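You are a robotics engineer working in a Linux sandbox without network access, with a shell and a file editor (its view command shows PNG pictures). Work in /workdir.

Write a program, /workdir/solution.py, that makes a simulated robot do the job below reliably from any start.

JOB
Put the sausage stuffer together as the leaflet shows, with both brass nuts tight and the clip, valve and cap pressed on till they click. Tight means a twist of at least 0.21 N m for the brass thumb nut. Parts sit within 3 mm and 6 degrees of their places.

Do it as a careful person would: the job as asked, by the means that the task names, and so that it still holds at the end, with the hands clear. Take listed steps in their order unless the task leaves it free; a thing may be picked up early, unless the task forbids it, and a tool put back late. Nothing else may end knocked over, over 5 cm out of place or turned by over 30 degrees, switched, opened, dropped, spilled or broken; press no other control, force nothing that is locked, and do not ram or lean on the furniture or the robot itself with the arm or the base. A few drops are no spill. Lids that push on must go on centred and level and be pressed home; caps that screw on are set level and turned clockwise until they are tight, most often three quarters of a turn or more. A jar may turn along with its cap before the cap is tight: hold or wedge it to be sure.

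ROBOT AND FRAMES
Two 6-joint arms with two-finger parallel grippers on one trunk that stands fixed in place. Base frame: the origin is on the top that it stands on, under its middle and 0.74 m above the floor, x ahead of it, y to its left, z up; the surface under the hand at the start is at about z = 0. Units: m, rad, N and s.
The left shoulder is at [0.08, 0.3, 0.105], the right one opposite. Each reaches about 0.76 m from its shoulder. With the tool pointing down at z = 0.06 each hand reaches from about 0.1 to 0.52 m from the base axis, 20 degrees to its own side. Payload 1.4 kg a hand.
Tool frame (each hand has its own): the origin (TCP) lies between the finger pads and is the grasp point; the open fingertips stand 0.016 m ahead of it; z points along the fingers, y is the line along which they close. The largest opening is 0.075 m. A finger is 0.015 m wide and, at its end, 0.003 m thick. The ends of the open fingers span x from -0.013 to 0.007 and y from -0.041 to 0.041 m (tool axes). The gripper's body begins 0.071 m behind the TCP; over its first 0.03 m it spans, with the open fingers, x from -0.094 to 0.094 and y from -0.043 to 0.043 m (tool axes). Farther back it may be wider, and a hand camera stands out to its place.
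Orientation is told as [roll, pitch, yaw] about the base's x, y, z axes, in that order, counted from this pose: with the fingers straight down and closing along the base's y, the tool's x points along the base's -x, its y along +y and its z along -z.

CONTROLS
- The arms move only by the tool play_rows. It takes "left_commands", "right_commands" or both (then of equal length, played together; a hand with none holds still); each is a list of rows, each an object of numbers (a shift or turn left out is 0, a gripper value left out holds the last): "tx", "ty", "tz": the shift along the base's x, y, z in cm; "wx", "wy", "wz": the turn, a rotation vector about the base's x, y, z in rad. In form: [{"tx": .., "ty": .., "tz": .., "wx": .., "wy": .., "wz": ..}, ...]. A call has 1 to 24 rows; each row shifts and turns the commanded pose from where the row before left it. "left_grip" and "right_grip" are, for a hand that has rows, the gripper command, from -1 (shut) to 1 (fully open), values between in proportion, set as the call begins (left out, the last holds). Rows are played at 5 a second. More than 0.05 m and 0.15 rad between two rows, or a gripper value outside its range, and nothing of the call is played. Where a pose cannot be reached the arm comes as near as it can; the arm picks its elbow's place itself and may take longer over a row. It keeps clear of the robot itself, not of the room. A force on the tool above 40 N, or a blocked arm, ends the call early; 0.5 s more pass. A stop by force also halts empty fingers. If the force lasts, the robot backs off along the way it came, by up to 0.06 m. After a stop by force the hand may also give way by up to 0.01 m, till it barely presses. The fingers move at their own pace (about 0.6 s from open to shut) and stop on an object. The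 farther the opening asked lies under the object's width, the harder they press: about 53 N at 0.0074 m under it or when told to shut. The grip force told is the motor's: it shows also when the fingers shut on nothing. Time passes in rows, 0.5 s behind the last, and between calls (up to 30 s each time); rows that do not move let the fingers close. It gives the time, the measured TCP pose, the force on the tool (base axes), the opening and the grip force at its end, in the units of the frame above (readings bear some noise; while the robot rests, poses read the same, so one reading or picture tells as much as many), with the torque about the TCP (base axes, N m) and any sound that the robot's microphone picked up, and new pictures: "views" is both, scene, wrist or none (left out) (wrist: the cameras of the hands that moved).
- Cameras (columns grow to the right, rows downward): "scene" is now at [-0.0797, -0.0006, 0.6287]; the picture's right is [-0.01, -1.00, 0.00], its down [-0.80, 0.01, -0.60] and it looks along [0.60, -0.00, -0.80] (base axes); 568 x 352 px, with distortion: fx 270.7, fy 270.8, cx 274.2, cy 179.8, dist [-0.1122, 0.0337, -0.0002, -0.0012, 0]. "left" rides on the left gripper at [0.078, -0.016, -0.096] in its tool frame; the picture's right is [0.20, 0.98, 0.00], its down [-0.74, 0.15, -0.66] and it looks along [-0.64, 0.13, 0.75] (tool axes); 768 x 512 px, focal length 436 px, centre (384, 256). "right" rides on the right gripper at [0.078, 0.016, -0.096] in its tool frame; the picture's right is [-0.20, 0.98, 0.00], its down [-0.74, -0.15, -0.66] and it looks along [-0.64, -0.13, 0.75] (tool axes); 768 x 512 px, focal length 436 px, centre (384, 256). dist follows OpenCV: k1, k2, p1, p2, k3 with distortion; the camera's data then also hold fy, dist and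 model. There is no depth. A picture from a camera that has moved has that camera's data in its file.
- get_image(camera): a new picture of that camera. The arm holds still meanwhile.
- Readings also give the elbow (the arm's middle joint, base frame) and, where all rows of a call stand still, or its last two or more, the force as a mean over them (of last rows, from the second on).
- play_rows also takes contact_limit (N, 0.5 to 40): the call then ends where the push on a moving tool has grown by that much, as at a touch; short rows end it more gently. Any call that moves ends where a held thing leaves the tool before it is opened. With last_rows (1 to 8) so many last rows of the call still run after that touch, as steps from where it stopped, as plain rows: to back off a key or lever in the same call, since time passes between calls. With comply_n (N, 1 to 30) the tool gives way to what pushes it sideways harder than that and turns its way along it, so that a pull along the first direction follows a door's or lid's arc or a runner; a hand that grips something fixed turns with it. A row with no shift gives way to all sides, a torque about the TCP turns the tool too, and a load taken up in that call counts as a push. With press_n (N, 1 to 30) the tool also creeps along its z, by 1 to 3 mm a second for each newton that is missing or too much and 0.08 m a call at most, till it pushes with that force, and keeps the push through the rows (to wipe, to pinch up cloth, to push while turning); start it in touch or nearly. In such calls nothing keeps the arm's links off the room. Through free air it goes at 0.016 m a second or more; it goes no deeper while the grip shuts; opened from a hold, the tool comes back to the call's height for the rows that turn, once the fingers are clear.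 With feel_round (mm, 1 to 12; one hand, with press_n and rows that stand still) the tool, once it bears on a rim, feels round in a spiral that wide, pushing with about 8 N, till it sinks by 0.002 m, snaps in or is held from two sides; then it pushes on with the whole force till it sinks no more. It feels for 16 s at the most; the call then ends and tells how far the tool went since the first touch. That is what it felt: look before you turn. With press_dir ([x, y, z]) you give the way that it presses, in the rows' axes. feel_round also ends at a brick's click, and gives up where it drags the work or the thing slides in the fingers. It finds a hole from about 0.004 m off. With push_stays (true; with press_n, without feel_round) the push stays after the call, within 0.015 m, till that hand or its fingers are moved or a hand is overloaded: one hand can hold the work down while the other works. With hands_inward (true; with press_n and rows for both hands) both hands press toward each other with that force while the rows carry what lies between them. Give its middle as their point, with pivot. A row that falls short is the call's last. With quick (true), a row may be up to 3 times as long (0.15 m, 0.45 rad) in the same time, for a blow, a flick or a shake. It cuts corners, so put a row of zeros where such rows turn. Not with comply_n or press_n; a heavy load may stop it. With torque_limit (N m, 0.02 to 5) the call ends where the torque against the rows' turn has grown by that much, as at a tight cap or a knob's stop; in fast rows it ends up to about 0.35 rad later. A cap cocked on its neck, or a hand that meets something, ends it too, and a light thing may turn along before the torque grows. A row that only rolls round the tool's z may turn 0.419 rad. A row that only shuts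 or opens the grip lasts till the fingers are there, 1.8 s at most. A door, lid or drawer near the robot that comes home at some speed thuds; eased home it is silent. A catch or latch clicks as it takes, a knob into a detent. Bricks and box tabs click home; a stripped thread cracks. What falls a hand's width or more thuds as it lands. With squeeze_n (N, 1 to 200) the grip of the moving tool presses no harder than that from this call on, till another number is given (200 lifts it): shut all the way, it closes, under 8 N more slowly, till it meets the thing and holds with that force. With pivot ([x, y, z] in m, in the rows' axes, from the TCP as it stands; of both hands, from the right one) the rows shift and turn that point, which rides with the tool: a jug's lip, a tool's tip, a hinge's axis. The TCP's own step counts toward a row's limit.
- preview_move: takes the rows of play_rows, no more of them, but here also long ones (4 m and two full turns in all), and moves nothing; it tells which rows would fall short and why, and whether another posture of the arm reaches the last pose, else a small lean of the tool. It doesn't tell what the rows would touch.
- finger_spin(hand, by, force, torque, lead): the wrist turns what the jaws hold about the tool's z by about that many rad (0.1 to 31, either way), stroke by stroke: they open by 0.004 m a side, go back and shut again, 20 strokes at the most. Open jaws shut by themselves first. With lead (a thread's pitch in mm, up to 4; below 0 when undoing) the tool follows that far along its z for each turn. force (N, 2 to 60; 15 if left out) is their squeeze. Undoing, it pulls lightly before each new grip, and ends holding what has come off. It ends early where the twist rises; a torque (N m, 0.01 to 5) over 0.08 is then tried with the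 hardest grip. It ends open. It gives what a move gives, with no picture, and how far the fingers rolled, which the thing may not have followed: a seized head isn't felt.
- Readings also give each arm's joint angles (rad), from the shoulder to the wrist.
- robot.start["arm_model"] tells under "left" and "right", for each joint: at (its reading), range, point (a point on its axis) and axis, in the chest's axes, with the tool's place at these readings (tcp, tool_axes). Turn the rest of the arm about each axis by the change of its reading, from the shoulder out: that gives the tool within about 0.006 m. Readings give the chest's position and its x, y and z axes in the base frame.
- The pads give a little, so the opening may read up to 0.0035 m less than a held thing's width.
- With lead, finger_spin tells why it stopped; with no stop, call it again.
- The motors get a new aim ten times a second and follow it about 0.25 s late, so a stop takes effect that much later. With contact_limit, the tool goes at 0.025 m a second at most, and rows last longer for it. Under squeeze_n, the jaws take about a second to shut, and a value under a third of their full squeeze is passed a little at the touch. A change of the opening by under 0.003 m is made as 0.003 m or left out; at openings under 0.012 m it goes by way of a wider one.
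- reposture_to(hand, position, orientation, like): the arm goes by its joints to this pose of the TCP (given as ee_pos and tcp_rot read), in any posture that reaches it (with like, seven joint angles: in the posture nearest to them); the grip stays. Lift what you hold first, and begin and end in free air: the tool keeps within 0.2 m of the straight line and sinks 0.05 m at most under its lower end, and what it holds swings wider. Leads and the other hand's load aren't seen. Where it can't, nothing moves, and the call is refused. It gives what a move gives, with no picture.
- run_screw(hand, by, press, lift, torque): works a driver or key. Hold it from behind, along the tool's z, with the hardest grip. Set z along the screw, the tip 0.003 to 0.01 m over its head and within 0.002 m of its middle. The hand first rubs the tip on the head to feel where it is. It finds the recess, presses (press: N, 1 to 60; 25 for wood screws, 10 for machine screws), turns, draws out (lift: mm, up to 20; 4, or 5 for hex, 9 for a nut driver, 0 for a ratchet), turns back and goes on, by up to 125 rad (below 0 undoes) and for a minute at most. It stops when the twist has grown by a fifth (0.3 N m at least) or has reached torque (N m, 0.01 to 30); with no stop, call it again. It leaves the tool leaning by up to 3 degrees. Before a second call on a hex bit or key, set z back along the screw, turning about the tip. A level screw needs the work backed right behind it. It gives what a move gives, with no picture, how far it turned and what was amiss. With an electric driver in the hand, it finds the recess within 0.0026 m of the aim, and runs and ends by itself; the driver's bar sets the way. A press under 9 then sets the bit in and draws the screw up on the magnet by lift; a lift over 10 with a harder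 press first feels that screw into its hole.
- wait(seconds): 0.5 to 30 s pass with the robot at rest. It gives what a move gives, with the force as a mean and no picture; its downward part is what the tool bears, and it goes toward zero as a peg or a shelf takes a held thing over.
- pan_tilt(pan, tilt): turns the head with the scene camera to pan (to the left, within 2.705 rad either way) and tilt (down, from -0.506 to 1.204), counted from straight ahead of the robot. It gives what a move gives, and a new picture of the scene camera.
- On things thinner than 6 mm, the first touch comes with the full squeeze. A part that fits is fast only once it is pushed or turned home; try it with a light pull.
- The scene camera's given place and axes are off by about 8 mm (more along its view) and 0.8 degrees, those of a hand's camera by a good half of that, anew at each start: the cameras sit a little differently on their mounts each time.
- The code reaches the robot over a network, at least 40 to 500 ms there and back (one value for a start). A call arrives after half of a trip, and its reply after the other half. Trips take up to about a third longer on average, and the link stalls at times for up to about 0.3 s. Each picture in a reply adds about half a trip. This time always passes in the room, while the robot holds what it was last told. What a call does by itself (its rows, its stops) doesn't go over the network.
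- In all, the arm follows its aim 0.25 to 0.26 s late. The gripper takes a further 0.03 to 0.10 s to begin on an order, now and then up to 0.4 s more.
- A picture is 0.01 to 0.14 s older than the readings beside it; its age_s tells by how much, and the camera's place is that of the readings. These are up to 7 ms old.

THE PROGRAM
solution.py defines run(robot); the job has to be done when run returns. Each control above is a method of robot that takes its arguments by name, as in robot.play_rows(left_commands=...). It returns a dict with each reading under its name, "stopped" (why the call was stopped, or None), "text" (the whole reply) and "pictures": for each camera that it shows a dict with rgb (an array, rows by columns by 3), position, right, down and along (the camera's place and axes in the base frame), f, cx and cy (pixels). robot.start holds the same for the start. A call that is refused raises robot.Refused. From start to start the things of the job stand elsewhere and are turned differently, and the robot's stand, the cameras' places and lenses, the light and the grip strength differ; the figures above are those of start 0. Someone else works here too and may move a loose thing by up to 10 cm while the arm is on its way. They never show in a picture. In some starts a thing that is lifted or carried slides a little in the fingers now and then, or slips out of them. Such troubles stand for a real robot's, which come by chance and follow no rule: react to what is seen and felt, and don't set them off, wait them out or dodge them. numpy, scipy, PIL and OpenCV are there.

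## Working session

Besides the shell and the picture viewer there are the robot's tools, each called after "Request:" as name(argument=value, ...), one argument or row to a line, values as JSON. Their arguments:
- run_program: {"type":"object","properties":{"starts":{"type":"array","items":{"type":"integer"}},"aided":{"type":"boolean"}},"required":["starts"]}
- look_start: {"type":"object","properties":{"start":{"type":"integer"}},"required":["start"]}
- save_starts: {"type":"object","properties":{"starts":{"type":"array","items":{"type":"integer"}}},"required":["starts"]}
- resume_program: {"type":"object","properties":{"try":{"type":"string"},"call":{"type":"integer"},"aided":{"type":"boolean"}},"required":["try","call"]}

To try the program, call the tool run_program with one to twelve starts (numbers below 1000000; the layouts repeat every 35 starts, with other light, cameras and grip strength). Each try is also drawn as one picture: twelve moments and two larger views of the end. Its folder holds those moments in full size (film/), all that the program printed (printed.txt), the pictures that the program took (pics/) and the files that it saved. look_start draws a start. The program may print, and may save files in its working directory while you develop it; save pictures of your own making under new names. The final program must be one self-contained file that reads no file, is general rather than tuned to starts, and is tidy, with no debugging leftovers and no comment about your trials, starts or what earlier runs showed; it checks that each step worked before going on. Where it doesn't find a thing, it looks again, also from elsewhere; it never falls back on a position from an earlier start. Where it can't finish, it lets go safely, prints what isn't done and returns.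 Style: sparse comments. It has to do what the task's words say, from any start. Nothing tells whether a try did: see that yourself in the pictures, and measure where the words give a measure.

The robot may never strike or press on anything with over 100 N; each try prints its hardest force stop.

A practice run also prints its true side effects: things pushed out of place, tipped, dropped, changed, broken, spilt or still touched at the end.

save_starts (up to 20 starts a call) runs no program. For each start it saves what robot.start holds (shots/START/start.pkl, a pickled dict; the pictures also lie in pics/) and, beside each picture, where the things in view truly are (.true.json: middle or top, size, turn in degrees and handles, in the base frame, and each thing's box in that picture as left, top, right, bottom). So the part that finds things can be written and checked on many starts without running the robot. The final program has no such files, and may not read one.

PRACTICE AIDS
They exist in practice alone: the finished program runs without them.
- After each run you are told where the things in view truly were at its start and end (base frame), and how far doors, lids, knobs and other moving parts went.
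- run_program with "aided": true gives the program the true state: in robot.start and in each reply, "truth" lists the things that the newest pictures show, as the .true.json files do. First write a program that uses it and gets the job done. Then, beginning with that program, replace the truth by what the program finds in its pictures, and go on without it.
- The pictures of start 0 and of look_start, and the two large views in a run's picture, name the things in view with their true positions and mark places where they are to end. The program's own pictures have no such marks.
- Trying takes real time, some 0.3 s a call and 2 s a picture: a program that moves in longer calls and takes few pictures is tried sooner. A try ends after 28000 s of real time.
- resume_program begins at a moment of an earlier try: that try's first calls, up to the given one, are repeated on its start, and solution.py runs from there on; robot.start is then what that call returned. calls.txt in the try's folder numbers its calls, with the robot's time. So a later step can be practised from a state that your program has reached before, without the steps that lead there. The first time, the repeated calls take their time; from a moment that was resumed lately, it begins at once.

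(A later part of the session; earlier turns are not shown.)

```bash
cd /workdir; cat src/j_plan.py
```

```text
# ---------------------------------------------------------------- planning paths, views and grasps

CRUISING_GAP, LEAST_GAP = 0.014, 0.0012
APPROACH, NEAR = 0.075, 0.028
NARROW, RELEASE = 0.007, 0.003
STOPOVER, DEAD_END = 2.5, 25
PAD_CORNERS = np.array([(-9, -14), (7, 15.5)])
HAND_CORNERS = np.array([(-0.008, 0.016, 1), (0.007, 0.016, 1), (-0.066, -0.059, 1), (-0.098, -0.067, 1),
                         (0.092, -0.086, 1)])

Hold = collections.namedtuple('Hold', 'arm tool site turn')
Move = collections.namedtuple('Move', 'body hold stopover')
Grip = collections.namedtuple('Grip', 'poses widths costs')


def backed(T, distance):
    return T @ pose(-distance * EZ)


def detours(arm, ends, count, rng):
    """Joint angles scattered about the straight way between two postures, mostly above it."""
    between = ends[0] + np.clip(rng.uniform(-0.4, 1.4, (count, 1)), 0, 1) * (ends[1] - ends[0])
    scale = rng.uniform(0.05, 1, (count, 1))
    moved = shifted(forward(arm.side, between), scale * rng.normal((0, 0, 0.1), (0.11, 0.11, 0.06), (count, 3)))
    bent = between + scale * (rng.normal(0, 0.2, (count, 6)) / JOINT_WEIGHT ** 0.6 + (0, -0.3, -0.15, 0, 0, 0))
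    return np.r_[inverse(arm.side, moved), bent]


def plan_path(world, arm, goal):
    """Tool poses along straight joint moves that keep clear of everything; a lazy roadmap finds the corners."""
    load, ends = arm.load, np.array([arm.angles, inverse(arm.side, goal)])
    within_limits(ends[1])

    def margins(tools):
        return np.c_[world.clearance(arm, tools, arm.width, load), world.altitude(tools, arm.width, load)]

    def between(a, b, step):
        return forward(arm.side, np.linspace(a, b, int(abs((b - a) * JOINT_WEIGHT).max() / step) + 2)[1:])

    def free(tools):
        leeway = end_margins - 1.5 * MM + 0.2 * norm(tools[:, None, :3, 3] - end_poses[:, :3, 3])[..., None]
        good = (margins(tools) >= np.minimum(leeway.min(1), (CRUISING_GAP, world.floor))).all(1)
        if arm.held and arm.held.kind == 'barrel':
            good &= (tools @ arm.held.local)[:, 2, 2] > np.cos(28 * DEG)
        return good

    end_poses, rng = forward(arm.side, ends), np.random.default_rng(0)
    end_margins, nodes, checked = margins(end_poses), ends, {}
    exits = [exit for d in (0.025, 0.05, 0.09, 0.14) for exit in (shifted(end_poses, d * EZ), backed(end_poses, d))]
    for count in (0, 20, 60, 150, 300):
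        extra = detours(arm, ends, count, rng) if count else inverse(arm.side, np.concatenate(exits))
        extra = extra[arm.calibration.room(extra) > 0.04]
        for batch in np.array_split(extra, len(extra) // 50 + 1):
            nodes = np.r_[nodes, batch[free(forward(arm.side, batch))]] if len(batch) else nodes
        lengths = norm((nodes[:, None] - nodes) * JOINT_WEIGHT) + 0.05
        for (i, j), passable in checked.items():
            lengths[i, j] = lengths[j, i] = lengths[i, j] * passable
        for _ in range(40 + count):
            before = csgraph.dijkstra(lengths ** (1.5 if count > 20 else 1), indices=1, return_predecessors=True)[1]
            route = [0]
            while before[route[-1]] >= 0:
                route.append(before[route[-1]])
            if len(route) == 1:
                break
            for i, j in zip(route, route[1:]):
                if (i, j) not in checked:
                    checked[i, j] = free(between(nodes[i], nodes[j], 0.02)).all()
                if not checked[i, j]:
                    lengths[i, j] = lengths[j, i] = 0
                    break
            else:
                legs = [between(nodes[i], nodes[j], 0.035 if arm.held else 0.05) for i, j in zip(route, route[1:])]
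                return [T for leg in legs for T in (*leg, leg[-1])][:-1]
    raise Trouble('there is no free path')


def reach_cost(arm, tools, lenience=0):
    """A cost for being near a joint's limit at any of the poses along the last but two axis."""
    room = arm.calibration.room(inverse(arm.side, tools)).min(-1)
    return np.where(room > 0.045 - 0.035 * lenience, np.maximum(1 - room / 0.25, 0) ** 2 * 2.5, np.inf)


def gap_cost(gap, lenience=0):
    return np.where(gap > LEAST_GAP - 2 * MM * lenience, np.maximum(1 - gap / (6 * MM), 0) ** 2 * 4, np.inf)


def clutter_cost(world, tools, opening):
    return np.clip(-np.minimum(*(world.altitude(backed(tools, d), opening) for d in (0, 0.03))) / 0.003, 0, 8)


def mishap_cost(world, tools):
    """A cost for tool poses like those at which something went wrong before."""
    cost = np.zeros(len(tools))
    for T in world.mishaps:
        apart = norm(tools[:, :3, 3] - T[:3, 3]) / 0.03, norm((tools[:, :3, :3] - T[:3, :3]).reshape(-1, 9)) / 0.6
        cost += 2 * np.exp(-apart[0] ** 2 - apart[1] ** 2)
    return cost


def plan_view(world, arm, marks, distance, unlike=(), subject=None, others=None, berth=0.04):
    """A tool pose whose camera shows the marks, from a direction unlike the given ones."""
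    middle = marks.mean(0)
    heading = np.arctan2(*(middle - shoulder(arm.side))[1::-1])
    grid = np.array(list(itertools.product(
        np.arange(-100, 101, 25), np.arange(-20, 81, 16), (-35, 0, 35), (-0.35, 0, 0.35), (1, 1.25, 1.5))))
    R = rz(heading) @ rx(grid[:, 2] * DEG) @ ry(-grid[:, 1] * DEG) @ rz(grid[:, 0] * DEG) @ TOOL_DOWN
    rays = unit(np.c_[grid[:, 3], np.full(len(grid), -0.27), np.ones(len(grid))]) @ arm.camera.local[:3, :3].T
    sights = np.einsum('nij,nj->ni', R, rays)
    tools = pose(middle - sights * distance * grid[:, 4:] - R @ arm.camera.local[:3, 3], R)
    cost = reach_cost(arm, tools[:, None]) + 0.3 * norm((inverse(arm.side, tools) - arm.angles) * JOINT_WEIGHT)
    cost += 1.5 * (grid[:, 4] - 1) + abs(grid[:, 3]) + 2 * (sights[:, 2] + 0.72) ** 2
    for direction in unlike:
        cost += 2.5 * (sights @ unit(direction)) ** 2
    order = np.argsort(cost)[:np.isfinite(cost).sum()]
    best, best_cost = None, np.inf
    for batch in np.split(order, range(60, len(order), 60)):
        if not len(batch) or cost[batch[0]] > best_cost:
            break
        batch = batch[world.altitude(tools[batch], arm.width) > world.floor + 0.01]
        for k in batch[world.clearance(arm, tools[batch], arm.width, others=others, berth=berth) > 0.018]:
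            if cost[k] < best_cost:
                camera = tools[k] @ arm.camera.local
                blockers = world.blockers(camera, subject)
                blockers[world.arms.index(arm)] = hand_mesh(arm.gap_mm), inv(arm.camera.local)
                p = apply(inv(camera), marks)
                lost = hidden(p, blockers, 4 * MM) | (abs(p[:, :2]) > p[:, 2:] * (0.82, 0.54)).any(1)
                if lost.mean() < 0.8 and cost[k] + 5 * lost.mean() < best_cost:
                    best, best_cost = tools[k], cost[k] + 5 * lost.mean()
    return best


class Grasps:
    """All the tool poses, in a part's frame, that pinch it at one of its proper sites, or else its rough ones."""

    def __init__(self, shape, rough):
        poses, details, sites = [], [], []
        leans, offsets = np.arange(-170, 181, 10), list(itertools.product((-5, -1, 3), (5, 9, 12, 14.5, 17)))
        if rough:
            offsets = list(itertools.product((-5, -1, 3), (9, 12)))
        elif shape.mesh.radius < 0.013:
            offsets = list(itertools.product(np.arange(-7, 6, 1.5), np.arange(9, 18, 1.5)))
        for site, flip, lean in itertools.product(shape.rough_sites if rough else shape.sites,
                                                  (1, -1)[:1 + (len(shape.alike) == 1)],
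                                                  leans[abs(leans) <= shape.lean]):
            y = flip * np.asarray(site.axis)
            along = unit(np.cross(y, EZ if abs(y[2]) < 0.99 else EX))
            up = np.cross(along, y)
            z = rot(y * lean * DEG) @ -up
            x = np.cross(y, z)
            face = np.array([u * site.half_length * along + v * site.half_height * up
                             for u in np.linspace(-1, 1, 9) for v in np.linspace(-1, 1, 9)]) @ np.c_[x, z]
            for offset in offsets:
                depth = np.minimum(face + offset - PAD_CORNERS[0], PAD_CORNERS[1] - face - offset).min(1)
                touch = face[depth > 1.5]
                if len(touch) and np.ptp(touch, axis=0).max() > 3:
                    weak = np.maximum(1 - norm(np.ptp(touch, axis=0)) / 14, 0) + np.maximum(1 - depth.max() / 6, 0)
                    cost = site.cost + 2 * weak ** 2 + (0 if rough else min(abs(lean) / 50, 1.7) ** 2)
                    cost += 0.02 * norm(np.subtract(offset, (-1, 6)))
                    poses.append(pose((site.centre - np.c_[x, z] @ offset) * MM, np.c_[x, y, z]))
                    details.append((site.width * MM, cost))
                    sites.append(site)
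        poses, details = np.array(poses), np.array(details)
        keep = np.ones(len(poses), bool)
        for width, distance in itertools.product(set(details[:, 0]), (0, 0.012, 0.03)):
            for k in np.array_split(np.flatnonzero(keep & (details[:, 0] == width)), len(poses) // 200 + 1):
                balls = placed_balls(backed(poses[k], distance), hand_balls(round(self.opening(width) / MM)))
                keep[k] = (shape.distance(balls[..., :3]) - balls[..., 3]).min(1) > 2 * MM
        self.poses, self.widths, self.costs = poses[keep], *details[keep].T
        self.sites = list(itertools.compress(sites, keep))

    @staticmethod
    def opening(width):
        return min(width + 0.014, FULL_OPENING)


@functools.lru_cache()
def grasps_of(shape, rough):
    return Grasps(shape, rough)


class Holds:
    """What it costs to take or leave a part at some poses with each grasp; collisions are checked on demand."""

    def __init__(self, world, arm, body, grasps, parts, rise, picking, ignore=()):
        self.world, self.arm, self.grasps, self.rise, self.picking = world, arm, grasps, rise, picking
        self.lenience = arm.held is body
        self.backs, self.ignore = (0.012, 0.035, APPROACH) if picking else (0.012, 0.04), (body, *ignore)
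        upward = np.einsum('pi,hij->phj', parts[:, 2, :3], grasps.poses[:, :3]) + parts[:, None, 2, 3:] * (0, 0, 0, 1)
        lowest = (upward[..., [0, 2, 3]] @ HAND_CORNERS.T).min(-1) - abs(upward[..., 1]) * (grasps.widths / 2 + 0.008)
        rows, columns = np.nonzero((upward[..., 2] < -0.15) & (lowest > LEAST_GAP - 3 * MM * self.lenience))
        tools, cost = parts[rows] @ grasps.poses[columns], np.full(lowest.shape, np.inf, np.float16)
        stations = np.stack([tools, shifted(tools, rise), backed(tools, self.backs[-1])], 1)
        cost[rows, columns] = (reach_cost(arm, stations, self.lenience) + 0.5 * (1 + upward[rows, columns, 2])
                               + mishap_cost(world, tools))
        self.usable = np.union1d(np.flatnonzero(np.isfinite(cost).any(1)), [0])
        self.parts, self.cost, self.least = parts[self.usable], cost[self.usable], cost.min(0)
        self.checked = np.zeros(self.cost.shape, bool)

    def gaps(self, tools, width, opening):
        stations = [(backed(tools, d), opening) for d in (0, *self.backs)]
        stations += [(shifted(tools, t * self.rise), width) for t in (0.5, 1)]
        gap, parked = np.full(len(tools), FAR), [forward(-self.arm.side, PARKED)]
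        credit, taper = (self.world.daring, 12) if self.picking else (0.7 * MM, 30)
        for poses, jaws in stations:
            left = gap > -2 * MM * self.lenience
            if left.any():
                gap[left] = np.minimum(gap[left], credit + self.world.clearance(
                    self.arm, poses[left], jaws, ignore=self.ignore, others=parked, taper=taper))
        return gap

    def confirm(self, rows, columns):
        fresh, widths = ~self.checked[rows, columns], self.grasps.widths[columns]
        for width in set(widths[fresh]):
            k = fresh & (widths == width)
            tools = self.parts[rows[k]] @ self.grasps.poses[columns[k]]
            if self.picking:
                cost = gap_cost(self.gaps(tools, width, Grasps.opening(width)))
                tight = cost > 1.5
                cost[tight] = np.minimum(cost[tight], 1.5 + gap_cost(self.gaps(tools[tight], width, width + NARROW)))
            else:
                cost = gap_cost(self.gaps(tools, width, width + RELEASE), self.lenience)
            self.cost[rows[k], columns[k]] += cost + clutter_cost(self.world, tools, width)
        self.checked[rows, columns] = True
        self.least[columns] = self.cost[:, columns].min(0)


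def cheapest(*ends):
    """The grasp that costs least at all ends together: its cost, its index and the pose to use at the first end."""
    while True:
        total = ends[0].grasps.costs + sum(end.least for end in ends)
        order = np.argsort(total)[:min(24, np.isfinite(total).sum())]
        if not len(order):
            return np.inf, None, None
        rows = [end.cost[:, order].argmin(0) for end in ends]
        if all(end.checked[r[0], order[0]] for end, r in zip(ends, rows)):
            return total[order[0]], order[0], ends[0].usable[rows[0][0]]
        for end, r in zip(ends, rows):
            end.confirm(r, order)


def free_spots(world, body):
    """Places on the table that leave room round a part, the roomiest and handiest first."""
    across = world.midline + np.arange(-0.42, 0.43, 0.02)
    spots = np.array(list(itertools.product(np.arange(0.14, 0.53, 0.02), across, [0.01])))
    room = np.min([norm(spots[:, :2] - shoulder(side)[:2]) - 0.11 for side in (1, -1)], 0)
    room = np.minimum(room, ground_value(ndimage.distance_transform_edt(world.relief == 0) * GROUND_CELL, spots) - 0.02)
    for other in world.bodies:
        if other.known and other is not body:
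            room = np.minimum(room, cKDTree(apply(other.T, other.shape.cloud)[:, :2]).query(spots[:, :2])[0])
    offsets = body.shape.cloud - body.shape.mesh.centre
    spare, chosen = room - max(norm(offsets @ rest[:2, :3].T).max() for rest in body.shape.rests), []
    for k in np.argsort(0.1 * abs(spots[:, 0] - 0.3) + 0.02 * abs(spots[:, 1]) - np.minimum(spare, 0.05)):
        if spare[k] > 0.015 and all(norm(spots[k] - c) > 0.075 for c in chosen):
            chosen.append(spots[k])
    return np.array(chosen[:12]).reshape(-1, 3) * (1, 1, 0)


def resting_poses(shape, spots, rests, step=30):
    poses = []
    for rest in rests:
        centred = shifted(rest, apply(rest, shape.mesh.centre) * (-1, -1, 0))
        turns = rz(np.arange(0, 1 if shape.round and abs(rest[2, 2]) > 0.9 else 360, step) * DEG)
        poses += [pose(spot, R) @ centred for spot in spots for R in turns]
    return np.array(poses).reshape(-1, 4, 4)


def best_leg(body, *stations):
    """The cost of the best way to carry a part through some sets of poses, and the hold for it."""
    cost, grasp, row, start = min(((*cheapest(*ends), ends[0]) for ends in zip(*stations)), key=lambda leg: leg[0])
    if grasp is None:
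        return np.inf, None
    turn = body.shape.alike[row % len(body.shape.alike)]
    return cost, Hold(start.arm, turn @ start.grasps.poses[grasp], start.grasps.sites[grasp], turn)


def all_alike(body, poses):
    return (poses.reshape(-1, 1, 4, 4) @ body.shape.alike).reshape(-1, 4, 4)


def holds_at(world, body, T, rise, picking, rough=False, ignore=()):
    grasps = grasps_of(body.shape, rough)
    return [Holds(world, arm, body, grasps, all_alike(body, T), rise, picking, ignore) for arm in world.arms]


def ways_to_leave(body, T):
    """The poses in which a part may be let go to end at a resting pose; a round one settles on its side by itself."""
    if not body.shape.round or abs(T[2, 2]) > 0.9:
        return T[None]
    angles = dict(nut=(0, -10, 10), rod=(0, -15, 15, -30, 30)).get(body.kind, (0, -25, 25))
    poses = [turned(T, angle * DEG * np.cross(T[:3, 2], EZ), apply(T, body.shape.mesh.centre)) for angle in angles]
    return np.array([shifted(P, (1 * MM - apply(P, body.shape.mesh.vertices)[:, 2].min()) * EZ) for P in poses])


def plan_stopover(world, body, picks, seats=None, rival=(np.inf, None), rough=False):
    """The cheapest move to a free place on the table, counting the way on to the seats, unless a rival is cheaper."""
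    shape, journeys = body.shape, []
    if STOPOVER + best_leg(body, picks)[0] + (min(best_leg(body, seats)[0], DEAD_END) if seats else 0) >= rival[0]:
        return rival
    for T in resting_poses(shape, free_spots(world, body), shape.rests if shape.round else shape.rests[:1]):
        ways, there = ways_to_leave(body, T), holds_at(world, body, T, 0.03 * EZ, True)
        leaving = holds_at(world, body, ways, 0.03 * EZ, False, rough) if len(ways) > 1 or rough else there
        journeys.append((ways, (picks, leaving), (there, seats or there)))

    def hope(journey):
        first, second = (min((a.grasps.costs + a.least + b.least).min() for a, b in zip(*leg)) for leg in journey[1:])
        return STOPOVER + first + min(second, DEAD_END)

    (limit, move), hopes = rival, np.array([hope(journey) for journey in journeys])
    for _ in range(25):
        if not len(hopes) or hopes.min() >= limit:
            break
        k = hopes.argmin()
        ways, first, second = journeys[k]
        cost, hold = best_leg(body, *first)
        cost += STOPOVER + min(best_leg(body, *second)[0], DEAD_END)
        if cost < limit:
            limit, move = cost, Move(body, hold, ways)
        hopes = np.array([hope(journey) if old < limit else old for old, journey in zip(hopes, journeys)])
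        hopes[k] = np.inf
    return limit, move


def picks_of(world, body, **options):
    return holds_at(world, body, body.T, lift_for(world, body), True, **options)


def plan_clearing(world, body):
    """A move that takes away a neighbour which keeps the fingers from a part."""
    loose = [other for other in world.known if other.shape.sites and not other.fitted and other is not body]
    loose.sort(key=lambda other: norm(other.middle - body.middle) - other.shape.mesh.radius)
    groups = [group for count in (1, 2) for group in itertools.combinations(loose[:4], count)]
    for group in sorted(groups, key=lambda group: world['rod'] in group):
        for other in group if best_leg(body, picks_of(world, body, ignore=group))[1] else ():
            move = plan_stopover(world, other, picks_of(world, other))[1]
            if move:
                return move
    return None


def plan_move(world, body, seat, rise):
    """The next move toward seating a part: straight there, by way of the table, or clearing away a neighbour."""
    picks, seats = picks_of(world, body), holds_at(world, body, seat, rise, False)
    cost, hold = best_leg(body, picks, seats)
    cost, move = plan_stopover(world, body, picks, seats, (cost, hold and Move(body, hold, None)))
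    clearing = None if best_leg(body, picks)[1] else plan_clearing(world, body)
    if body.shape.rough_sites and not clearing:
        move = plan_stopover(world, body, picks_of(world, body, rough=True), seats, (cost, move), rough=True)[1]
    return clearing or move


def plan_nudge(world, body, seat):
    """The move that takes a part which is part way in by a short way to its seat, if there is one."""
    hold = best_leg(body, holds_at(world, body, body.T, 0 * EZ, True), holds_at(world, body, seat, 0 * EZ, False))[1]
    return hold and Move(body, hold, None)


def lift_for(world, body):
    """How far a part has to go straight up to come free of where it is."""
    heights = np.arange(0.02, 0.11, 0.005)
    gaps = np.full(len(heights), FAR)
    cloud = apply(body.T, body.shape.cloud) + heights[:, None, None] * EZ
    for other in world.bodies:
        if other.known and other is not body and other.kind != 'leaflet':
            gaps = np.minimum(gaps, other.shape.distance(apply(inv(other.T), cloud)).min(1))
    return (heights[np.argmax(gaps > 6 * MM)] + 0.008) * EZ
```

```bash
cd /workdir; cat src/i_find.py; cat dev/runs.py; cat dev/hooks.py
```

```text
# ---------------------------------------------------------------- finding things

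HOLDERS = dict(rod=(-0.105, 0, 0.0105), valve=(-0.0525, 0, 0.017))
MISTAKABLE = {RED: (RED, MEAT), MEAT: (RED, MEAT, STEEL), WHITE: (WHITE, STEEL), STEEL: (WHITE, STEEL, MEAT),
              WOOD: (WOOD, BRASS), BRASS: (BRASS,), BLUE: (BLUE,), BLACK: (BLACK, HOLE)}
# The least edge support, colour match and clear surroundings on which a body counts as found
CREDIBLE = dict(frame=(0.52, 0.5, 0.5), leaflet=(0.56, 0.5, 0), board=(0.53, 0.45, 0.7), barrel=(0.5, 0.2, 0.7),
                yoke=(0.68, 0.2, 0.7), piston=(0.62, 0.5, 0.65), crank=(0.55, 0.3, 0.65), pan=(0.54, 0.45, 0.7),
                horn=(0.62, 0.45, 0.7), clip=(0.63, 0.25, 0.8), rod=(0.54, 0.2, 0.85), cap=(0.7, 0.35, 0.75),
                nut=(0.52, 0.5, 0.7), valve=(0.55, 0.5, 0.7))
CLOSE, EDGE = 0.42, 0.72
Candidate = collections.namedtuple('Candidate', 'T shift turn seen')


def grown(mask, steps):
    return ndimage.distance_transform_edt(~mask) <= steps if mask.any() else mask


class Finder:
    """Looks for bodies in one picture, wherever and however they may lie, and charts the table."""

    def __init__(self, world, picture, camera):
        self.world, self.picture, self.camera, self.outlines = world, picture, camera, {}
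        self.view, self.eye = inv(camera.T), camera.T[:3, 3]
        self.robot = picture.valid[::2, ::2] == 0
        for arm in world.arms:
            balls = [link_balls(arm.side, arm.angles), [(*(shoulder(arm.side) - z * EZ), 0.055) for z in (0, 0.06)]]
            if camera is not arm.camera:
                balls.append(placed_balls(arm.T, hand_balls(arm.gap_mm)[-6:]))
            balls = np.concatenate(balls)
            self.robot |= picture.discs(apply(self.view, balls[:, :3]), balls[:, 3])
            self.robot |= grown(picture.silhouette(hand_mesh(arm.gap_mm), self.view @ arm.T), 2)
        self.innocent = np.maximum(picture.materials[TABLE], self.explained())

    def outline(self, body, colours=None):
        if (body, colours) not in self.outlines:
            self.outlines[body, colours] = self.picture.silhouette(body.shape.mesh, self.view @ body.T, colours)
        return self.outlines[body, colours]

    def explained(self, but=()):
        return np.any([self.robot] + [self.outline(body) for body in self.world.known if body.kind not in but], 0)

    def on_plane(self, pixel, height):
        ray = self.picture.rays(pixel) @ self.view[:3, :3]
        return self.eye + ray * (height - self.eye[2]) / min(ray[2], -0.05)

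    def shelf(self, body, pixel):
        """The height of the assembly behind a pixel, if a small part that shows there would lie on it; else 0."""
        ray, fitted = self.picture.rays(pixel), [other for other in self.world.known if other.fitted]
        depth = min([np.inf] + [other.shape.mesh.first_hit(self.view @ other.T, ray[None])[0] for other in fitted])
        height = self.eye[2] + min(depth, 2) * (ray @ self.view[:3, 2])
        return height if height > 0.035 and body.shape.mesh.radius < 0.035 else 0

    def on_ray(self, T, point, pixel):
        """A pose moved over the table until one of its points shows at a pixel."""
        return shifted(T, self.on_plane(pixel, apply(T, point)[2]) - apply(T, point))

    def blobs(self, body):
        """Middles and radii, in pixels, of the unexplained patches that have a body's colour and about its size."""
        picture, mesh, key = self.picture, body.shape.mesh, body.shape.key
        if body.kind == 'leaflet':
            spots = self.world['frame'].middle * EY + [(0.6, y, mesh.centre[2]) for y in (-0.12, 0.12)]
            return [(pixel, 130) for pixel in picture.project(apply(self.view, spots)) if picture.contains(pixel)]
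        mask = (picture.materials[key] > 0.4) & ~self.robot
        for other in self.world.known:
            earlier = KINDS.index(other.kind) <= KINDS.index(body.kind)
            if (other.fitted or earlier) and (body.kind, other.kind) != ('barrel', 'leaflet'):
                mask &= ~grown(self.outline(other, (PAPER, *MISTAKABLE[key])), 1.5)
        mask = cv2.morphologyEx(mask.astype(np.uint8), cv2.MORPH_CLOSE, np.ones((3, 3)))
        _, _, stats, middles = cv2.connectedComponentsWithStats(mask)
        found, level = [], apply(body.shape.rests[0], body.shape.key_point)[2]
        for pixels, middle in zip(4 * stats[1:, cv2.CC_STAT_AREA], 2 * middles[1:] + 0.5):
            spot = self.on_plane(middle, level + self.shelf(body, middle))
            distance = norm(spot - self.eye)
            misfit = abs(np.log(pixels * (distance / picture.f) ** 2 / (mesh.area[mesh.colours == key].sum() / 4)))
            if misfit > 2 or not 0.04 < spot[0] < 0.8 or abs(spot[1]) > 0.75:
                continue
            ring = apply(self.view, spot + (mesh.radius + 0.012) * ALL_ROUND[:, 0])
            apart = self.innocent[picture.half_size_index(ring)].mean()
            if apart > 0.6 and misfit < 1.2:
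                body.glimpses.append((spot * (1, 1, 0), apart ** 2 * np.exp(-misfit ** 2)))
            if apart > 0.4 and distance < CLOSE + 1.5 * mesh.radius + (self.camera is self.world.head):
                found.append((misfit - 2 * apart, middle, np.sqrt(pixels / np.pi)))
        return [blob[1:] for blob in sorted(found, key=lambda blob: blob[0])[:4]]

    def ways_to_lie(self, body, pixel):
        """A body's possible poses at a pixel, and how sure their level (mm) and their tilt (degrees) are."""
        flat = resting_poses(body.shape, np.zeros((1, 3)), body.shape.rests, 15)
        spot, shelf = self.on_plane(pixel, 0.015), self.shelf(body, pixel)
        if body.kind == 'leaflet':
            return flat[flat[:, 0, 1] > 0.85], 4, 2
        if shelf:
            return shifted(flat, shelf * EZ), 5, 8
        for base in (self.world['board'], self.world['frame']):
            if base.known and body.shape.mesh.radius < 0.05:
                if base.shape.distance(apply(inv(base.T), [(*spot[:2], 0.01)]))[0] < body.shape.mesh.radius + 0.006:
                    leaning = [pose(0.004 * EZ, rot(25 * DEG * R[0])) @ flat[0] for R in ALL_ROUND[::3]]
                    return np.r_[flat, shifted(flat, 0.011 * EZ), leaning], 3.5, 8
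        return flat, 0.4, 0.4

    def riders(self, body, T):
        return [(other.shape.mesh, self.view @ T @ inv(body.T) @ other.T) for other in self.world.riders(body)]

    def blockers(self, body, T):
        return self.world.blockers(self.camera.T, body, *self.world.riders(body)) + self.riders(body, T)

    def slide(self, body, T, reach):
        """The best match of a pose that is moved over the table by some pixels and turned a little, and that pose."""
        template = Template(self.picture, body.shape, self.view @ T, self.blockers(body, T))
        if not template.usable:
            return 0, T
        middle = template.points.mean(0)
        poses = [turned(T, angle * DEG * EZ, apply(T, middle)) for angle in (0, -5, 5)]
        scores = np.array([template.scores(self.picture, self.view @ P, reach) for P in poses])
        k, y, x = np.unravel_index(scores.argmax(), scores.shape)
        pixel = self.picture.project(apply(self.view @ T, middle)) + 2 * np.array([x - reach, y - reach])
        return scores.max(), self.on_ray(poses[k], middle, pixel)

    def fit(self, body, T, level, tilt):
        shift, turn = (6, 6, level), (tilt, tilt, 8)
        guess = self.camera.guess().inverse() @ Guess(T)
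        covariance = self.world.belief.covariance(guess) + upright_spread(T, body.shape, shift, turn)
        seen = Sighting(self.picture, body.shape, guess.T, covariance, self.blockers(body, T), guess.T, 10)
        return Candidate(T, shift, turn, seen)

    def candidates(self, body, pixel, radius):
        """Fits of the ways to lie that match a patch of colour about as well as the best one."""
        shape, reach = body.shape, int(min(0.4 * radius + 4, PAD - 5))
        ways, level, tilt = self.ways_to_lie(body, pixel)
        matches = [self.slide(body, self.on_ray(T, shape.key_point, pixel), reach) for T in ways]
        least = max(max(score for score, _ in matches) - 0.1, 0.35)
        return [self.fit(body, self.slide(body, T, 4)[1], level, tilt) for score, T in matches if score > least]

    def rib_runs(self):
        """The best run of ribs in each level direction and upright: its share of ribs and the rod's poses there."""
        def marks_at(points):
            points = apply(self.view, points)
            return rib_marks(self.picture, points) * (norm(points) < CLOSE + 0.06)

        middle, across = self.on_plane(self.picture.c * (1, 0.7), 0.011), np.arange(-0.25, 0.25, 0.003)
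        grid = np.stack(np.meshgrid(np.arange(-0.25, 0.25, RIB_STEP), across, 0), -1)[:, :, 0]
        ways = pose(R=ry(np.array([90, -90]) * DEG)) @ pose(-RIBS_MIDDLE * EZ)
        for T in pose(middle, rz(np.arange(30) * 6 * DEG)):
            shares = cv2.blur(marks_at(apply(T, grid)), (round(RIBS_LENGTH / RIB_STEP), 3),
                              borderType=cv2.BORDER_CONSTANT)
            yield shares.max(), T @ pose(grid.reshape(-1, 3)[shares.argmax()] - 0.005 * EZ) @ ways
        feet = middle * (1, 1, 0) + np.array(list(itertools.product(across, across, [0])))
        heights = RIBS_MIDDLE + np.arange(-RIBS_LENGTH / 2, RIBS_LENGTH / 2, RIB_STEP)
        shares = marks_at(feet[:, None] + heights[:, None] * EZ).mean(1)
        shares = cv2.blur(shares.reshape(len(across), -1), (3, 3))
        yield shares.max(), pose(feet[[shares.argmax()]])

    def ribbed(self, rod):
        """Fits of the rod where a run of its ribs shows on the table, best first."""
        runs = list(self.rib_runs())
        runs = [max(runs[:-1], key=lambda run: run[0]), runs[-1]]
        note('ribbed', *[x for share, ways in runs for x in (share, ways[0, :3, 3] / MM)])
        fits = []
        for T in (self.slide(rod, T, 4)[1] for share, ways in runs for T in ways if share > 0.15):
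            gaps = [other.shape.distance(apply(inv(other.T) @ T, rod.shape.cloud)).min() for other in self.world.known]
            fits.append(self.fit(rod, T, *((4, 6) if min(gaps) < 3 * MM else (0.4, 0.4))))
        note('fits', *[str(fit.seen) + ' ev %.0f' % fit.seen.evidence for fit in fits])
        return sorted((fit for fit in fits if fit.seen.support > 0.3), key=lambda fit: -fit.seen.evidence)

    def credible(self, body, seen, leniency):
        """Whether a fit is good, mostly in view, and surrounded by bare table or by what is known."""
        picture, T = self.picture, self.camera.T @ seen.T
        inside = np.any([picture.silhouette(*item) for item in [(body.shape.mesh, seen.T), *self.riders(body, T)]], 0)
        band = grown(inside, 2 + 3 * picture.coarseness) & ~grown(inside, 1)
        apart = self.innocent[band].mean()
        shown = seen.length / Edges(picture, body.shape.mesh, seen.T, self.riders(body, T), True).length.sum()
        note('candidate', body, seen, shown, apart, self)
        least = np.r_[CREDIBLE[body.kind], 0.65 if body.shape.sites else 0.5] * (1 - 0.25 * leniency)
        least[0] += (0.05 * sum(norm(apply(T, body.shape.mesh.centre) - ghost) < 0.02 for ghost in body.ghosts)
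                     - 0.1 * (self.camera is self.world.head))
        return (np.array([seen.support, seen.colour, apart, shown]) > least).all() and seen.surprise < 20

    def identify(self, body, leniency):
        blobs = [] if body.kind == 'rod' else self.blobs(body)
        if self.camera is self.world.head and KINDS.index(body.kind) >= KINDS.index('piston'):
            return
        groups = [self.candidates(body, *blob) for blob in blobs]
        if body.kind in HOLDERS and self.world['board'].known:
            groups.append([self.fit(body, self.world['board'].T @ pose(HOLDERS[body.kind]), 0.5, 2)])
        if body.step and body.step.tried and body.step.parent.known:
            groups.append([self.fit(body, shifted(body.step.seat, t * body.step.entry * body.step.out), 4, 3)
                           for t in (0, 0.5, 1)])
        groups = [sorted((c for c in group if c.seen.length), key=lambda c: -c.seen.evidence) for group in groups]
        groups = [group for group in groups if group and self.credible(body, group[0].seen, leniency)]
        if body.kind == 'rod' and self.world['board'].known and not groups:
            groups = [group for group in [self.ribbed(body)] if group]
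        if groups:
            self.adopt(body, *max(groups, key=lambda group: group[0].seen.merit))

    def adopt(self, body, best, *others):
        world = self.world
        body.set_down(best.T, np.multiply(best.shift, (3, 3, 1)), best.turn)
        world.belief.absorb(self.camera.guess().inverse() @ body.guess(), best.seen.information, best.seen.pull)
        self.view, self.eye, self.outlines = inv(self.camera.T), self.camera.T[:3, 3], {}
        self.innocent = np.maximum(self.innocent, self.outline(body))
        pixel = self.picture.project(apply(self.view @ body.T, body.shape.key_point))
        body.rivals = [(0, inv(body.T) @ self.on_ray(other.T, body.shape.key_point, pixel)) for other in others]
        body.sights = [] if self.camera is world.head else [unit(body.middle - self.eye)]
        world.reconsider(self.picture, self.camera, body)
        note('FOUND', body.kind, body.middle / MM, best.seen, len(body.rivals))
        for other in world.known:
            if KINDS.index(other.kind) > KINDS.index(body.kind) and not other.fitted and body.shape.sites:
                if body.shape.distance(apply(inv(body.T) @ other.T, other.shape.cloud)).mean() < 4 * MM:
                    other.lose()
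        near = norm(GROUND - body.middle * (1, 1, 0)) - body.shape.mesh.radius
        world.clutter[near < 0.03] = np.minimum(world.clutter[near < 0.03], 1)

    def review(self, body):
        """Tries all ways to lie once more against a body that is well in view."""
        picture, mesh, T = self.picture, body.shape.mesh, self.view @ body.T
        shown, whole = (Edges(picture, mesh, T, *rest).length.sum() for rest in ([self.blockers(body, body.T)], [[], True]))
        if shown < 0.55 * whole or norm(body.middle - self.eye) > CLOSE + mesh.radius:
            return
        body.sights.append(unit(body.middle - self.eye))
        if body.kind != 'rod' and body.middle[2] < body.shape.mesh.radius + 0.02:
            others = self.candidates(body, picture.project(apply(T, body.shape.key_point)), 0)
            body.rivals += [(-1.2 * RIVAL_MARGIN, inv(body.T) @ other.T) for other in others]
            if self.world.reconsider(picture, self.camera, body):
                self.world.measure(picture, self.camera, body, True)

    def chart(self):
        """Notes which parts of the table have been seen, and which of them bear something unknown."""
        world, picture = self.world, self.picture
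        cells = picture.half_size_index(apply(self.view, GROUND))
        plain = (picture.materials[TABLE] > 0.3) & (picture.cues[:BINS, PAD:-PAD, PAD:-PAD].max(0) < EDGE)
        free, bare = ~grown(self.explained(), 4)[cells], ndimage.uniform_filter(plain * 1.0, 5)[cells] > 0.7
        close = (norm(GROUND - self.eye) < CLOSE) & ~grown(self.explained(but=('board', 'frame'))[cells], 2)
        world.clutter[free] = np.where(bare, 0, world.clutter + 1)[free]
        world.unseen[~grown(~(free & bare), 2)] *= 0.1
        if self.camera is world.head:
            world.paper[free] = picture.materials[PAPER][cells][free] > 0.4
        else:
            world.unseen[close] *= 0.35
        tall = (ndimage.uniform_filter(world.paper * 1.0, (15, 7)) > 0.6) & (GROUND[..., 0] > 0.53)
        dense = ndimage.binary_opening(ndimage.uniform_filter((world.clutter > 1) * 1.0, 5) > 0.4, np.ones((3, 3)))
        cluttered = grown(dense, 1)
        for body in world.known:
            if body.shape.mesh.radius < 0.05:
                cluttered &= norm(GROUND - body.middle * (1, 1, 0)) > body.shape.mesh.radius + 0.012
        outskirts = (GROUND[..., 0] > 0.5) & (abs(GROUND[..., 1] - world.midline) > 0.62)
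        world.relief = np.maximum((grown(tall, 4) | outskirts) * TALL_HEIGHT, cluttered * CLUTTER_HEIGHT)


def scan(world, picture, camera, leniency=0, found=()):
    finder = Finder(world, picture, camera)
    for body in world.bodies:
        if not body.known:
            finder.identify(body, leniency)
        elif body in found and (body.doubtful or body.kind == 'board' and not world['rod'].known):
            finder.review(body)
    finder.chart()
exec(open('/workdir/dev/lib.py').read())
_h=open('/workdir/dev/hooks.py').read(); DEV={}
exec(_h[_h.index('def restore'):_h.index('_measure = World')])
def rundir(n):
    if '.' in n: return '/workdir/runs/%03d_start%s'%(int(n.split('.')[0]),n.split('.')[1])
    return glob.glob('/workdir/runs/%s*'%n)[0]
class Run:
    class Refused(Exception): pass
    def __init__(s,n):
        s.d=rundir(n); s.log=pickle.load(open(s.d+'/log.pkl','rb')); s.k=0
        files=sorted(glob.glob(s.d+'/pics/*.png'),key=lambda f:int(os.path.basename(f).split('_')[0])); s.files={}
        by={}
        for f in files: by.setdefault(os.path.basename(f)[:-4].split('_')[1],[]).append((f,json.load(open(f[:-4]+'.json'))))
        for c,name,kw,r in s.log:
            for cam,p in r['pictures'].items():
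                while by.get(cam):
                    f,j=by[cam].pop(0)
                    if abs(np.array(j['position'])-p['position']).max()<1e-6 and abs(np.array(j['along'])-p['along']).max()<1e-6: s.files[c,cam]=f; break
        s.byc={c:(name,kw,r) for c,name,kw,r in s.log}
        s.start=s.reply(0)
        if not s.start['pictures']: s.start['pictures']=pickle.load(open('/workdir/shots/0/start.pkl','rb'))['pictures']
        if os.path.exists(s.d+'/looks.pkl'): s.looks={l[0]:l for l in pickle.load(open(s.d+'/looks.pkl','rb'))}
    def reply(s,c):
        r=dict(s.byc[c][2]); r['pictures']={cam:dict(p,rgb=cv2.imread(s.files[c,cam])[...,::-1]) for cam,p in r['pictures'].items() if (c,cam) in s.files}; return r
    def __getattr__(s,name):
        if name not in ('play_rows','get_image','pan_tilt','wait'): raise AttributeError(name)
        def call(**kw):
            s.k+=1; assert s.log[s.k][1]==name,(s.k,name); return s.reply(s.log[s.k][0])
        return call
    def world(s,c,after=True):
        """world, arm and picture of the look at call c"""
        _,name,focus,st0,st1,widths=s.looks[c]; w=World(s)
        restore(w,pickle.loads(pickle.dumps(dict(st1 if after else st0,P=st0['P'].astype(float)))))
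        for a,x in zip(w.arms,widths): a.width=x
        arm=w.arms[name=='right']; pic=Picture(s.reply(c)['pictures'][name]); pic.table_tone=arm.camera.table_tone
        if not arm.held: pic.blank(pic.silhouette(hand_mesh(arm.gap_mm),inv(arm.camera.local)))
        w.focus=[w.bodies[i] for i in focus]
        return w,arm,pic
    def overlay(s,c,kinds=None,size=(700,470),full=False,plain=False,gain=1.3):
        w,arm,pic=s.world(c); V=inv(arm.camera.T)
        bs=[b for b in w.bodies if b.known and (b.kind in kinds if kinds else full or b in w.focus)]
        items=[(b.shape.mesh,V@b.T) for b in bs]; bl=w.blockers(arm.camera.T)
        box=(0,0,*pic.size) if full else None
        if not full:
            px=Edges(pic,*items[0],[]).pixels if not kinds else np.concatenate([Edges(pic,m,T,[]).pixels for b,(m,T) in zip(bs,items) if b.kind==kinds[0]])
            if not kinds: px=Edges(pic,w.focus[0].shape.mesh,V@w.focus[0].T,[]).pixels
            box=(*(px.min(0)-25),*(px.max(0)+25)) if len(px) else None
        return show(pic,[] if plain else items,size,gain,False,bl,box)
def state(n,name='end',width=None):
    R=Run(n); w=World(R); restore(w,pickle.load(open(glob.glob(R.d+'/state_*%s.pkl'%name)[0],'rb')))
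    c=int(os.path.basename(glob.glob(R.d+'/state_*%s.pkl'%name)[0]).split('_')[1])
    for k in range(c,-1,-1):
        if k in R.byc and 'left_width' in R.byc[k][2]: break
    for a in w.arms: a.width=R.byc[k][2][a.name+'_width']
    return R,w


# ================================================================ dev hooks
import pickle, resource, time, traceback, base64, zlib, io
np.set_printoptions(linewidth=220, suppress=True, precision=2)
DEV = dict(calls=0, log=[], looks=[], out=None, time=0, world=None)


def note(*items):
    if DEV.get('held') is not None:
        return DEV['held'].append(items)
    text = []
    if items[0] == 'rivals' and not items[2]:
        return
    if items[0] == 'candidate':
        items = ('      cand', items[1].kind, items[2], 'shown', items[3], 'apart', items[4], apply(items[5].camera.T @ items[2].T, items[1].shape.mesh.centre) / MM)
    for x in items:
        if isinstance(x, np.ndarray) and x.shape == (6,):
            x = '[%.1f %.1f %.1f | %.1f %.1f %.1f]' % (*x[:3] / MM, *x[3:] / DEG)
        elif isinstance(x, (float, np.floating)):
            x = '%.2f' % x
        text.append(str(x))
    if DEV['out']:
        DEV['out'].write('#%d %.0fs %s\n' % (DEV['calls'], DEV['time'], ' '.join(text)))
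        DEV['out'].flush()


class Recorder:
    def __init__(self, robot):
        self.robot, self.start, self.Refused = robot, robot.start, robot.Refused
        if CONFIG.get('state'):
            self.start = dict(robot.start, pictures={c: robot.get_image(camera=c)['pictures'][c] for c in ('left', 'right', 'scene')})
        self.keep('start', {}, self.start)

    def keep(self, name, kw, reply):
        slim = dict(reply)
        slim['pictures'] = {k: {a: b for a, b in v.items() if a != 'rgb'} for k, v in reply.get('pictures', {}).items()}
        DEV['log'].append((DEV['calls'], name, kw, slim))
        things = reply.get('truth') or []
        for t in things['things'] if isinstance(things, dict) else things:
            DEV.setdefault('truth', {})[t['name'], t['centre'][0] > 0 and 'nut' in t['name'] and tuple(np.round(t['centre'], 2))] = t
        DEV['time'], DEV['reply'] = reply.get('time_s', DEV['time']), reply

    def __getattr__(self, name):
        def call(**kw):
            reply = getattr(self.robot, name)(**kw)
            DEV['calls'] += 1
            self.keep(name, kw, reply)
            odd = [t for t in reply["text"].splitlines() if not t.startswith(("stops so far", 'left_', 'right_', 'left joi', 'right joi', 'time_s', 'chest', 'head', 'every row', 'stops so far'))]
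            if odd and name != 'get_image':
                note('   reply:', re.sub('; the commanded pose now[^/]*', '', ' / '.join(odd))[:300])
            return reply
        return call


def snapshot(world):
    state = dict(P=world.belief.P, calls=DEV['calls'], relief=world.relief, head=world.head.local, arms=[], bodies=[],
                 grids=(world.unseen.astype(np.float16), world.clutter.astype(np.float16), world.paper), locked=[b.locked for b in world.bodies], more=[(b.rivals, b.sights[:1] + b.sights[1:][-30:], b.ghosts, b.origin) for b in world.bodies])
    owners = [a.calibration for a in world.arms] + world.bodies
    for a in world.arms:
        state['arms'].append((a.calibration.values, a.calibration.q, a.calibration.slack, a.camera.local, a.aim, a.bias,
                              a.camera.table_tone, a.doubt, world.bodies.index(a.held) if a.held else None,
                              getattr(a, 'grasped', None)))
    for b in world.bodies:
        state['bodies'].append((b.local, owners.index(b.parent) if b.parent else None, b.known, b.fitted))
    return pickle.loads(pickle.dumps(state))


def checkpoint(world, name):
    pickle.dump(snapshot(world), open('state_%04d_%s.pkl' % (DEV['calls'], name.replace(' ', '_')), 'wb'))


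_look = World.look
world_relief = lambda w: w.relief


def _logged_look(self, arm, *focus):
    before = snapshot(self)
    found = _look(self, arm, *focus)
    before['P'], before['relief'], before['grids'] = before['P'].astype(np.float32), world_relief(self), None
    DEV['looks'].append((DEV['calls'], arm.name, [self.bodies.index(b) for b in focus], before,
                         dict(snapshot(self), P=None, grids=None, relief=before['relief']), [a.width for a in self.arms]))
    return found


World.look = _logged_look


def restore(world, state):
    owners = [a.calibration for a in world.arms] + world.bodies
    world.belief.P, world.relief, world.head.local, DEV['calls'] = state['P'], state.get('relief', world.relief), state['head'], state['calls']
    for a, s in zip(world.arms, state['arms']):
        (a.calibration.values, a.calibration.q, a.calibration.slack, a.camera.local, a.aim, a.bias, a.camera.table_tone,
         a.doubt, held, a.grasped) = s
        a.calibration.cached = None
        a.camera.samples = [None] * 99
        a.held = None if held is None else world.bodies[held]
    for b, (b.local, parent, b.known, b.fitted) in zip(world.bodies, state['bodies']):
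        b.parent = None if parent is None else owners[parent]
    for b, locked in zip(world.bodies, state.get('locked', [b.fitted and b.kind in ('clip', 'valve', 'cap') for b in world.bodies])):
        b.locked = locked
    if state.get('grids'):
        world.unseen, world.clutter, world.paper = state['grids'][0].astype(float), state['grids'][1].astype(float), state['grids'][2]
    for b, more in zip(world.bodies, state.get('more', [([], [EX, EY], [], None)] * 20)):
        b.rivals, b.sights, b.ghosts, b.origin = [list(m) for m in more[:3]] + [more[3]]


_measure = World.measure
Sighting.__str__ = lambda s: 'sup %.2f col %.2f len %d sur %.1f' % (s.support, s.colour, s.length, s.surprise)


def _logged_measure(self, picture, camera, body, in_focus):
    before, DEV['held'] = body.T, []
    try:
        there = _measure(self, picture, camera, body, in_focus)
    finally:
        held, DEV['held'] = DEV['held'], None
    for items in held:
        if items[-1] or not there:
            note(*items[:3], 'LOOSE' if items[3] else '', twist_between(before, body.T) if there else '')
    return there


World.measure = _logged_measure


_do_step, _run, _survey, _sight_valve = do_step, run, survey, sight_valve
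if CONFIG.get('state'):
    first_look = lambda *a: None
ATTEMPTS = int(CONFIG.get('setbacks', ATTEMPTS))


def sight_valve(world):
    return _sight_valve(world) if DEV.get('begun') else True


def do_step(world, step):
    if step.body.fitted and not (step.body.kind == 'piston' and DEV.get('begun')):
        return
    DEV['begun'] = True
    checkpoint(world, step.name)
    if step.name == CONFIG.get('stop'):
        raise KeyboardInterrupt
    note('=====', step.name)
    _do_step(world, step)


def survey(world):
    DEV['world'] = world
    if CONFIG.get('state'):
        restore(world, pickle.loads(zlib.decompress(base64.b64decode(CONFIG['state']))))
        DEV['calls'] += 3
    else:
        _survey(world)
        DEV['survey'] = 'survey %.0fs %d views' % (DEV['time'], len(DEV['looks']))
        report = []
        for b in world.bodies:
            ts = [t for t in DEV.get('truth', {}).values() if TN.get(t['name']) == b.kind]
            if not b.known:
                report.append(b.kind + ':NONE')
            elif ts:
                t = min(ts, key=lambda t: norm(b.middle - t['centre']))
                Ts = truth_poses(t)[1]
                d, a = norm(b.middle - apply(Ts[0], b.shape.mesh.centre)) / MM, min(b.shape.angle_between(b.T, T) for T in Ts) / DEG
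                note('found', b.kind, b.middle / MM, d, a, len(b.rivals), not b.doubtful)
                if d > (14 if b.kind != 'leaflet' else 40) or a > (6 if len(Ts) == 1 else 20) or b.doubtful:
                    report.append('%s:%.0fmm/%.0fdeg/r%d' % (b.kind, d, a, len(b.rivals)))
        print(DEV['survey'], *report)
    for body in world.parts[1:]:
        if body.step.name in CONFIG.get('skip', ()):
            body.fitted = True
    return True


def run(robot):
    DEV['out'] = open('log.txt', 'w')
    t0 = time.time()
    try:
        _run(Recorder(robot))
    except KeyboardInterrupt:
        pass
    except Exception:
        note(traceback.format_exc())
        print(traceback.format_exc().splitlines()[-1])
    print('calls', DEV['calls'], 'robot %.0fs real %.0fs cpu %.0fs' % (DEV['time'], time.time() - t0, time.process_time()),
          'MB', resource.getrusage(0).ru_maxrss >> 10)
    checkpoint(DEV['world'], 'end')
    pickle.dump(DEV['log'], open('log.pkl', 'wb'))
    pickle.dump(DEV['looks'], open('looks.pkl', 'wb'))
```

```bash
cd /workdir; cat dev/l.sh; ls runs/044_start385 | head -30; grep -n "=====\|TROUBLE\|stroke option\|barred\|stopped" runs/044_start385/log.txt | grep -v "contact_limit\|touch" | sed -n 1,70p | cut -c1-220
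```

```text
#!/bin/bash
# l.sh RUN [from-pattern] [all]
if [[ $1 == *.* ]]; then f=$(printf /workdir/runs/%03d_start%s/log.txt ${1%.*} ${1#*.}); else f=$(ls -d /workdir/runs/$1*|head -1)/log.txt; fi
if [ -n "$3" ]; then cat $f; else grep -v "saw \|found \|^ *\^\|^ *~\|^    [a-zA-Z_]" $f; fi | sed -n "/${2:-.}/,\$p" | sed 's/File "solution.py", //' | cut -c1-170
calls.txt
film
film.png
log.pkl
log.txt
looks.pkl
pics
printed.txt
solution.py
state_0117_drip_pan.pkl
state_0211_barrel.pkl
state_0264_horn.pkl
state_0402_clip.pkl
state_0459_piston.pkl
state_0515_valve.pkl
state_0631_yoke.pkl
state_0678_first_nut.pkl
state_0880_second_nut.pkl
state_0988_end.pkl
99:#117 283s ===== drip pan
198:#211 456s ===== barrel
225:#250 542s    reply: stopped in row 4 (left hand): the force on the tool changed by as much as was asked
251:#264 572s ===== horn
261:#289 617s    reply: stopped in row 5 (left hand): the held thing left the tool; the commanded pose is now the measured one
265:#293 623s TROUBLE the horn is not where it was
318:#378 778s    reply: stopped in row 4 (left hand): the force on the tool changed by as much as was asked
354:#402 814s ===== clip
409:#459 917s ===== piston
467:#515 1017s ===== valve
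483:#550 1111s TROUBLE there is no way to take the valve
513:#590 1185s    reply: stopped in row 9 (right hand): the force on the tool changed by as much as was asked
572:#631 1244s ===== yoke
617:#678 1318s ===== first nut
628:#700 1358s    reply: stopped in row 10 (left hand): the held thing left the tool; the commanded pose is now the measured one
629:#701 1358s TROUBLE in hand the left arm was stopped on its way: stopped in row 10 (left hand): the held thing left the tool; the commanded pose is now the measured one
630:#701 1358s TROUBLE the left arm was stopped on its way: stopped in row 10 (left hand): the held thing left the tool; the commanded pose is now the measured one
685:#787 1521s    reply: stopped in row 5 (left hand): the force on the tool changed by as much as was asked
699:#795 1530s stroke option left -50.00 18 1.47
700:#795 1530s stroke option left -40.00 18 1.11
701:#795 1530s stroke option left -30.00 17 1.04
702:#795 1530s stroke option left -20.00 14 0.84
703:#795 1530s stroke option left 20.00 1 0.41
704:#795 1530s stroke option left 30.00 2 0.69
705:#795 1530s stroke option left 40.00 3 1.11
706:#795 1530s stroke option right -50.00 17 1.47
707:#795 1530s stroke option right -40.00 15 1.11
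708:#795 1530s stroke option right -30.00 9 1.04
709:#795 1530s stroke option right 30.00 1 0.69
710:#795 1530s stroke option right 40.00 2 1.11
775:#880 1802s ===== second nut
819:#953 1945s    reply: stopped in row 5 (left hand): the force on the tool changed by as much as was asked
831:#961 1958s    reply: stopped in row 3 (left hand): the force on the tool changed by as much as was asked
841:#969 1967s stroke option left -40.00 1 1.11
842:#969 1967s stroke option left -30.00 3 1.04
843:#969 1967s TROUBLE there is no room to turn the nut
844:#970 1967s stroke option left -40.00 1 1.11
845:#970 1967s stroke option left -30.00 3 1.04
846:#970 1967s TROUBLE there is no room to turn the nut
847:#971 1967s stroke option left -40.00 1 1.11
848:#971 1967s stroke option left -30.00 3 1.04
849:#971 1967s TROUBLE there is no room to turn the nut
850:#972 1967s stroke option left -40.00 1 1.11
851:#972 1967s stroke option left -30.00 3 1.04
852:#972 1967s TROUBLE there is no room to turn the nut
853:#973 1967s stroke option left -40.00 1 1.11
854:#973 1967s stroke option left -30.00 3 1.04
855:#973 1967s TROUBLE there is no room to turn the nut
856:#974 1967s stroke option left -40.00 1 1.11
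857:#974 1967s stroke option left -30.00 3 1.04
858:#974 1967s TROUBLE there is no room to turn the nut
859:#975 1967s stroke option left -40.00 1 1.11
860:#975 1967s stroke option left -30.00 3 1.04
861:#975 1967s TROUBLE there is no room to turn the nut
862:#976 1967s stroke option left -40.00 1 1.11
863:#976 1967s stroke option left -30.00 3 1.04
864:#976 1967s TROUBLE there is no room to turn the nut
865:#977 1967s stroke option left -40.00 1 1.11
866:#977 1967s stroke option left -30.00 3 1.04
867:#977 1967s TROUBLE there is no room to turn the nut
868:#978 1967s stroke option left -40.00 1 1.11
869:#978 1967s stroke option left -30.00 3 1.04
870:#978 1967s TROUBLE there is no room to turn the nut
871:#979 1967s stroke option left -40.00 1 1.11
872:#979 1967s stroke option left -30.00 3 1.04
873:#979 1967s TROUBLE there is no room to turn the nut
874:#980 1967s stroke option left -40.00 1 1.11
875:#980 1967s stroke option left -30.00 3 1.04
876:#980 1967s TROUBLE there is no room to turn the nut
```

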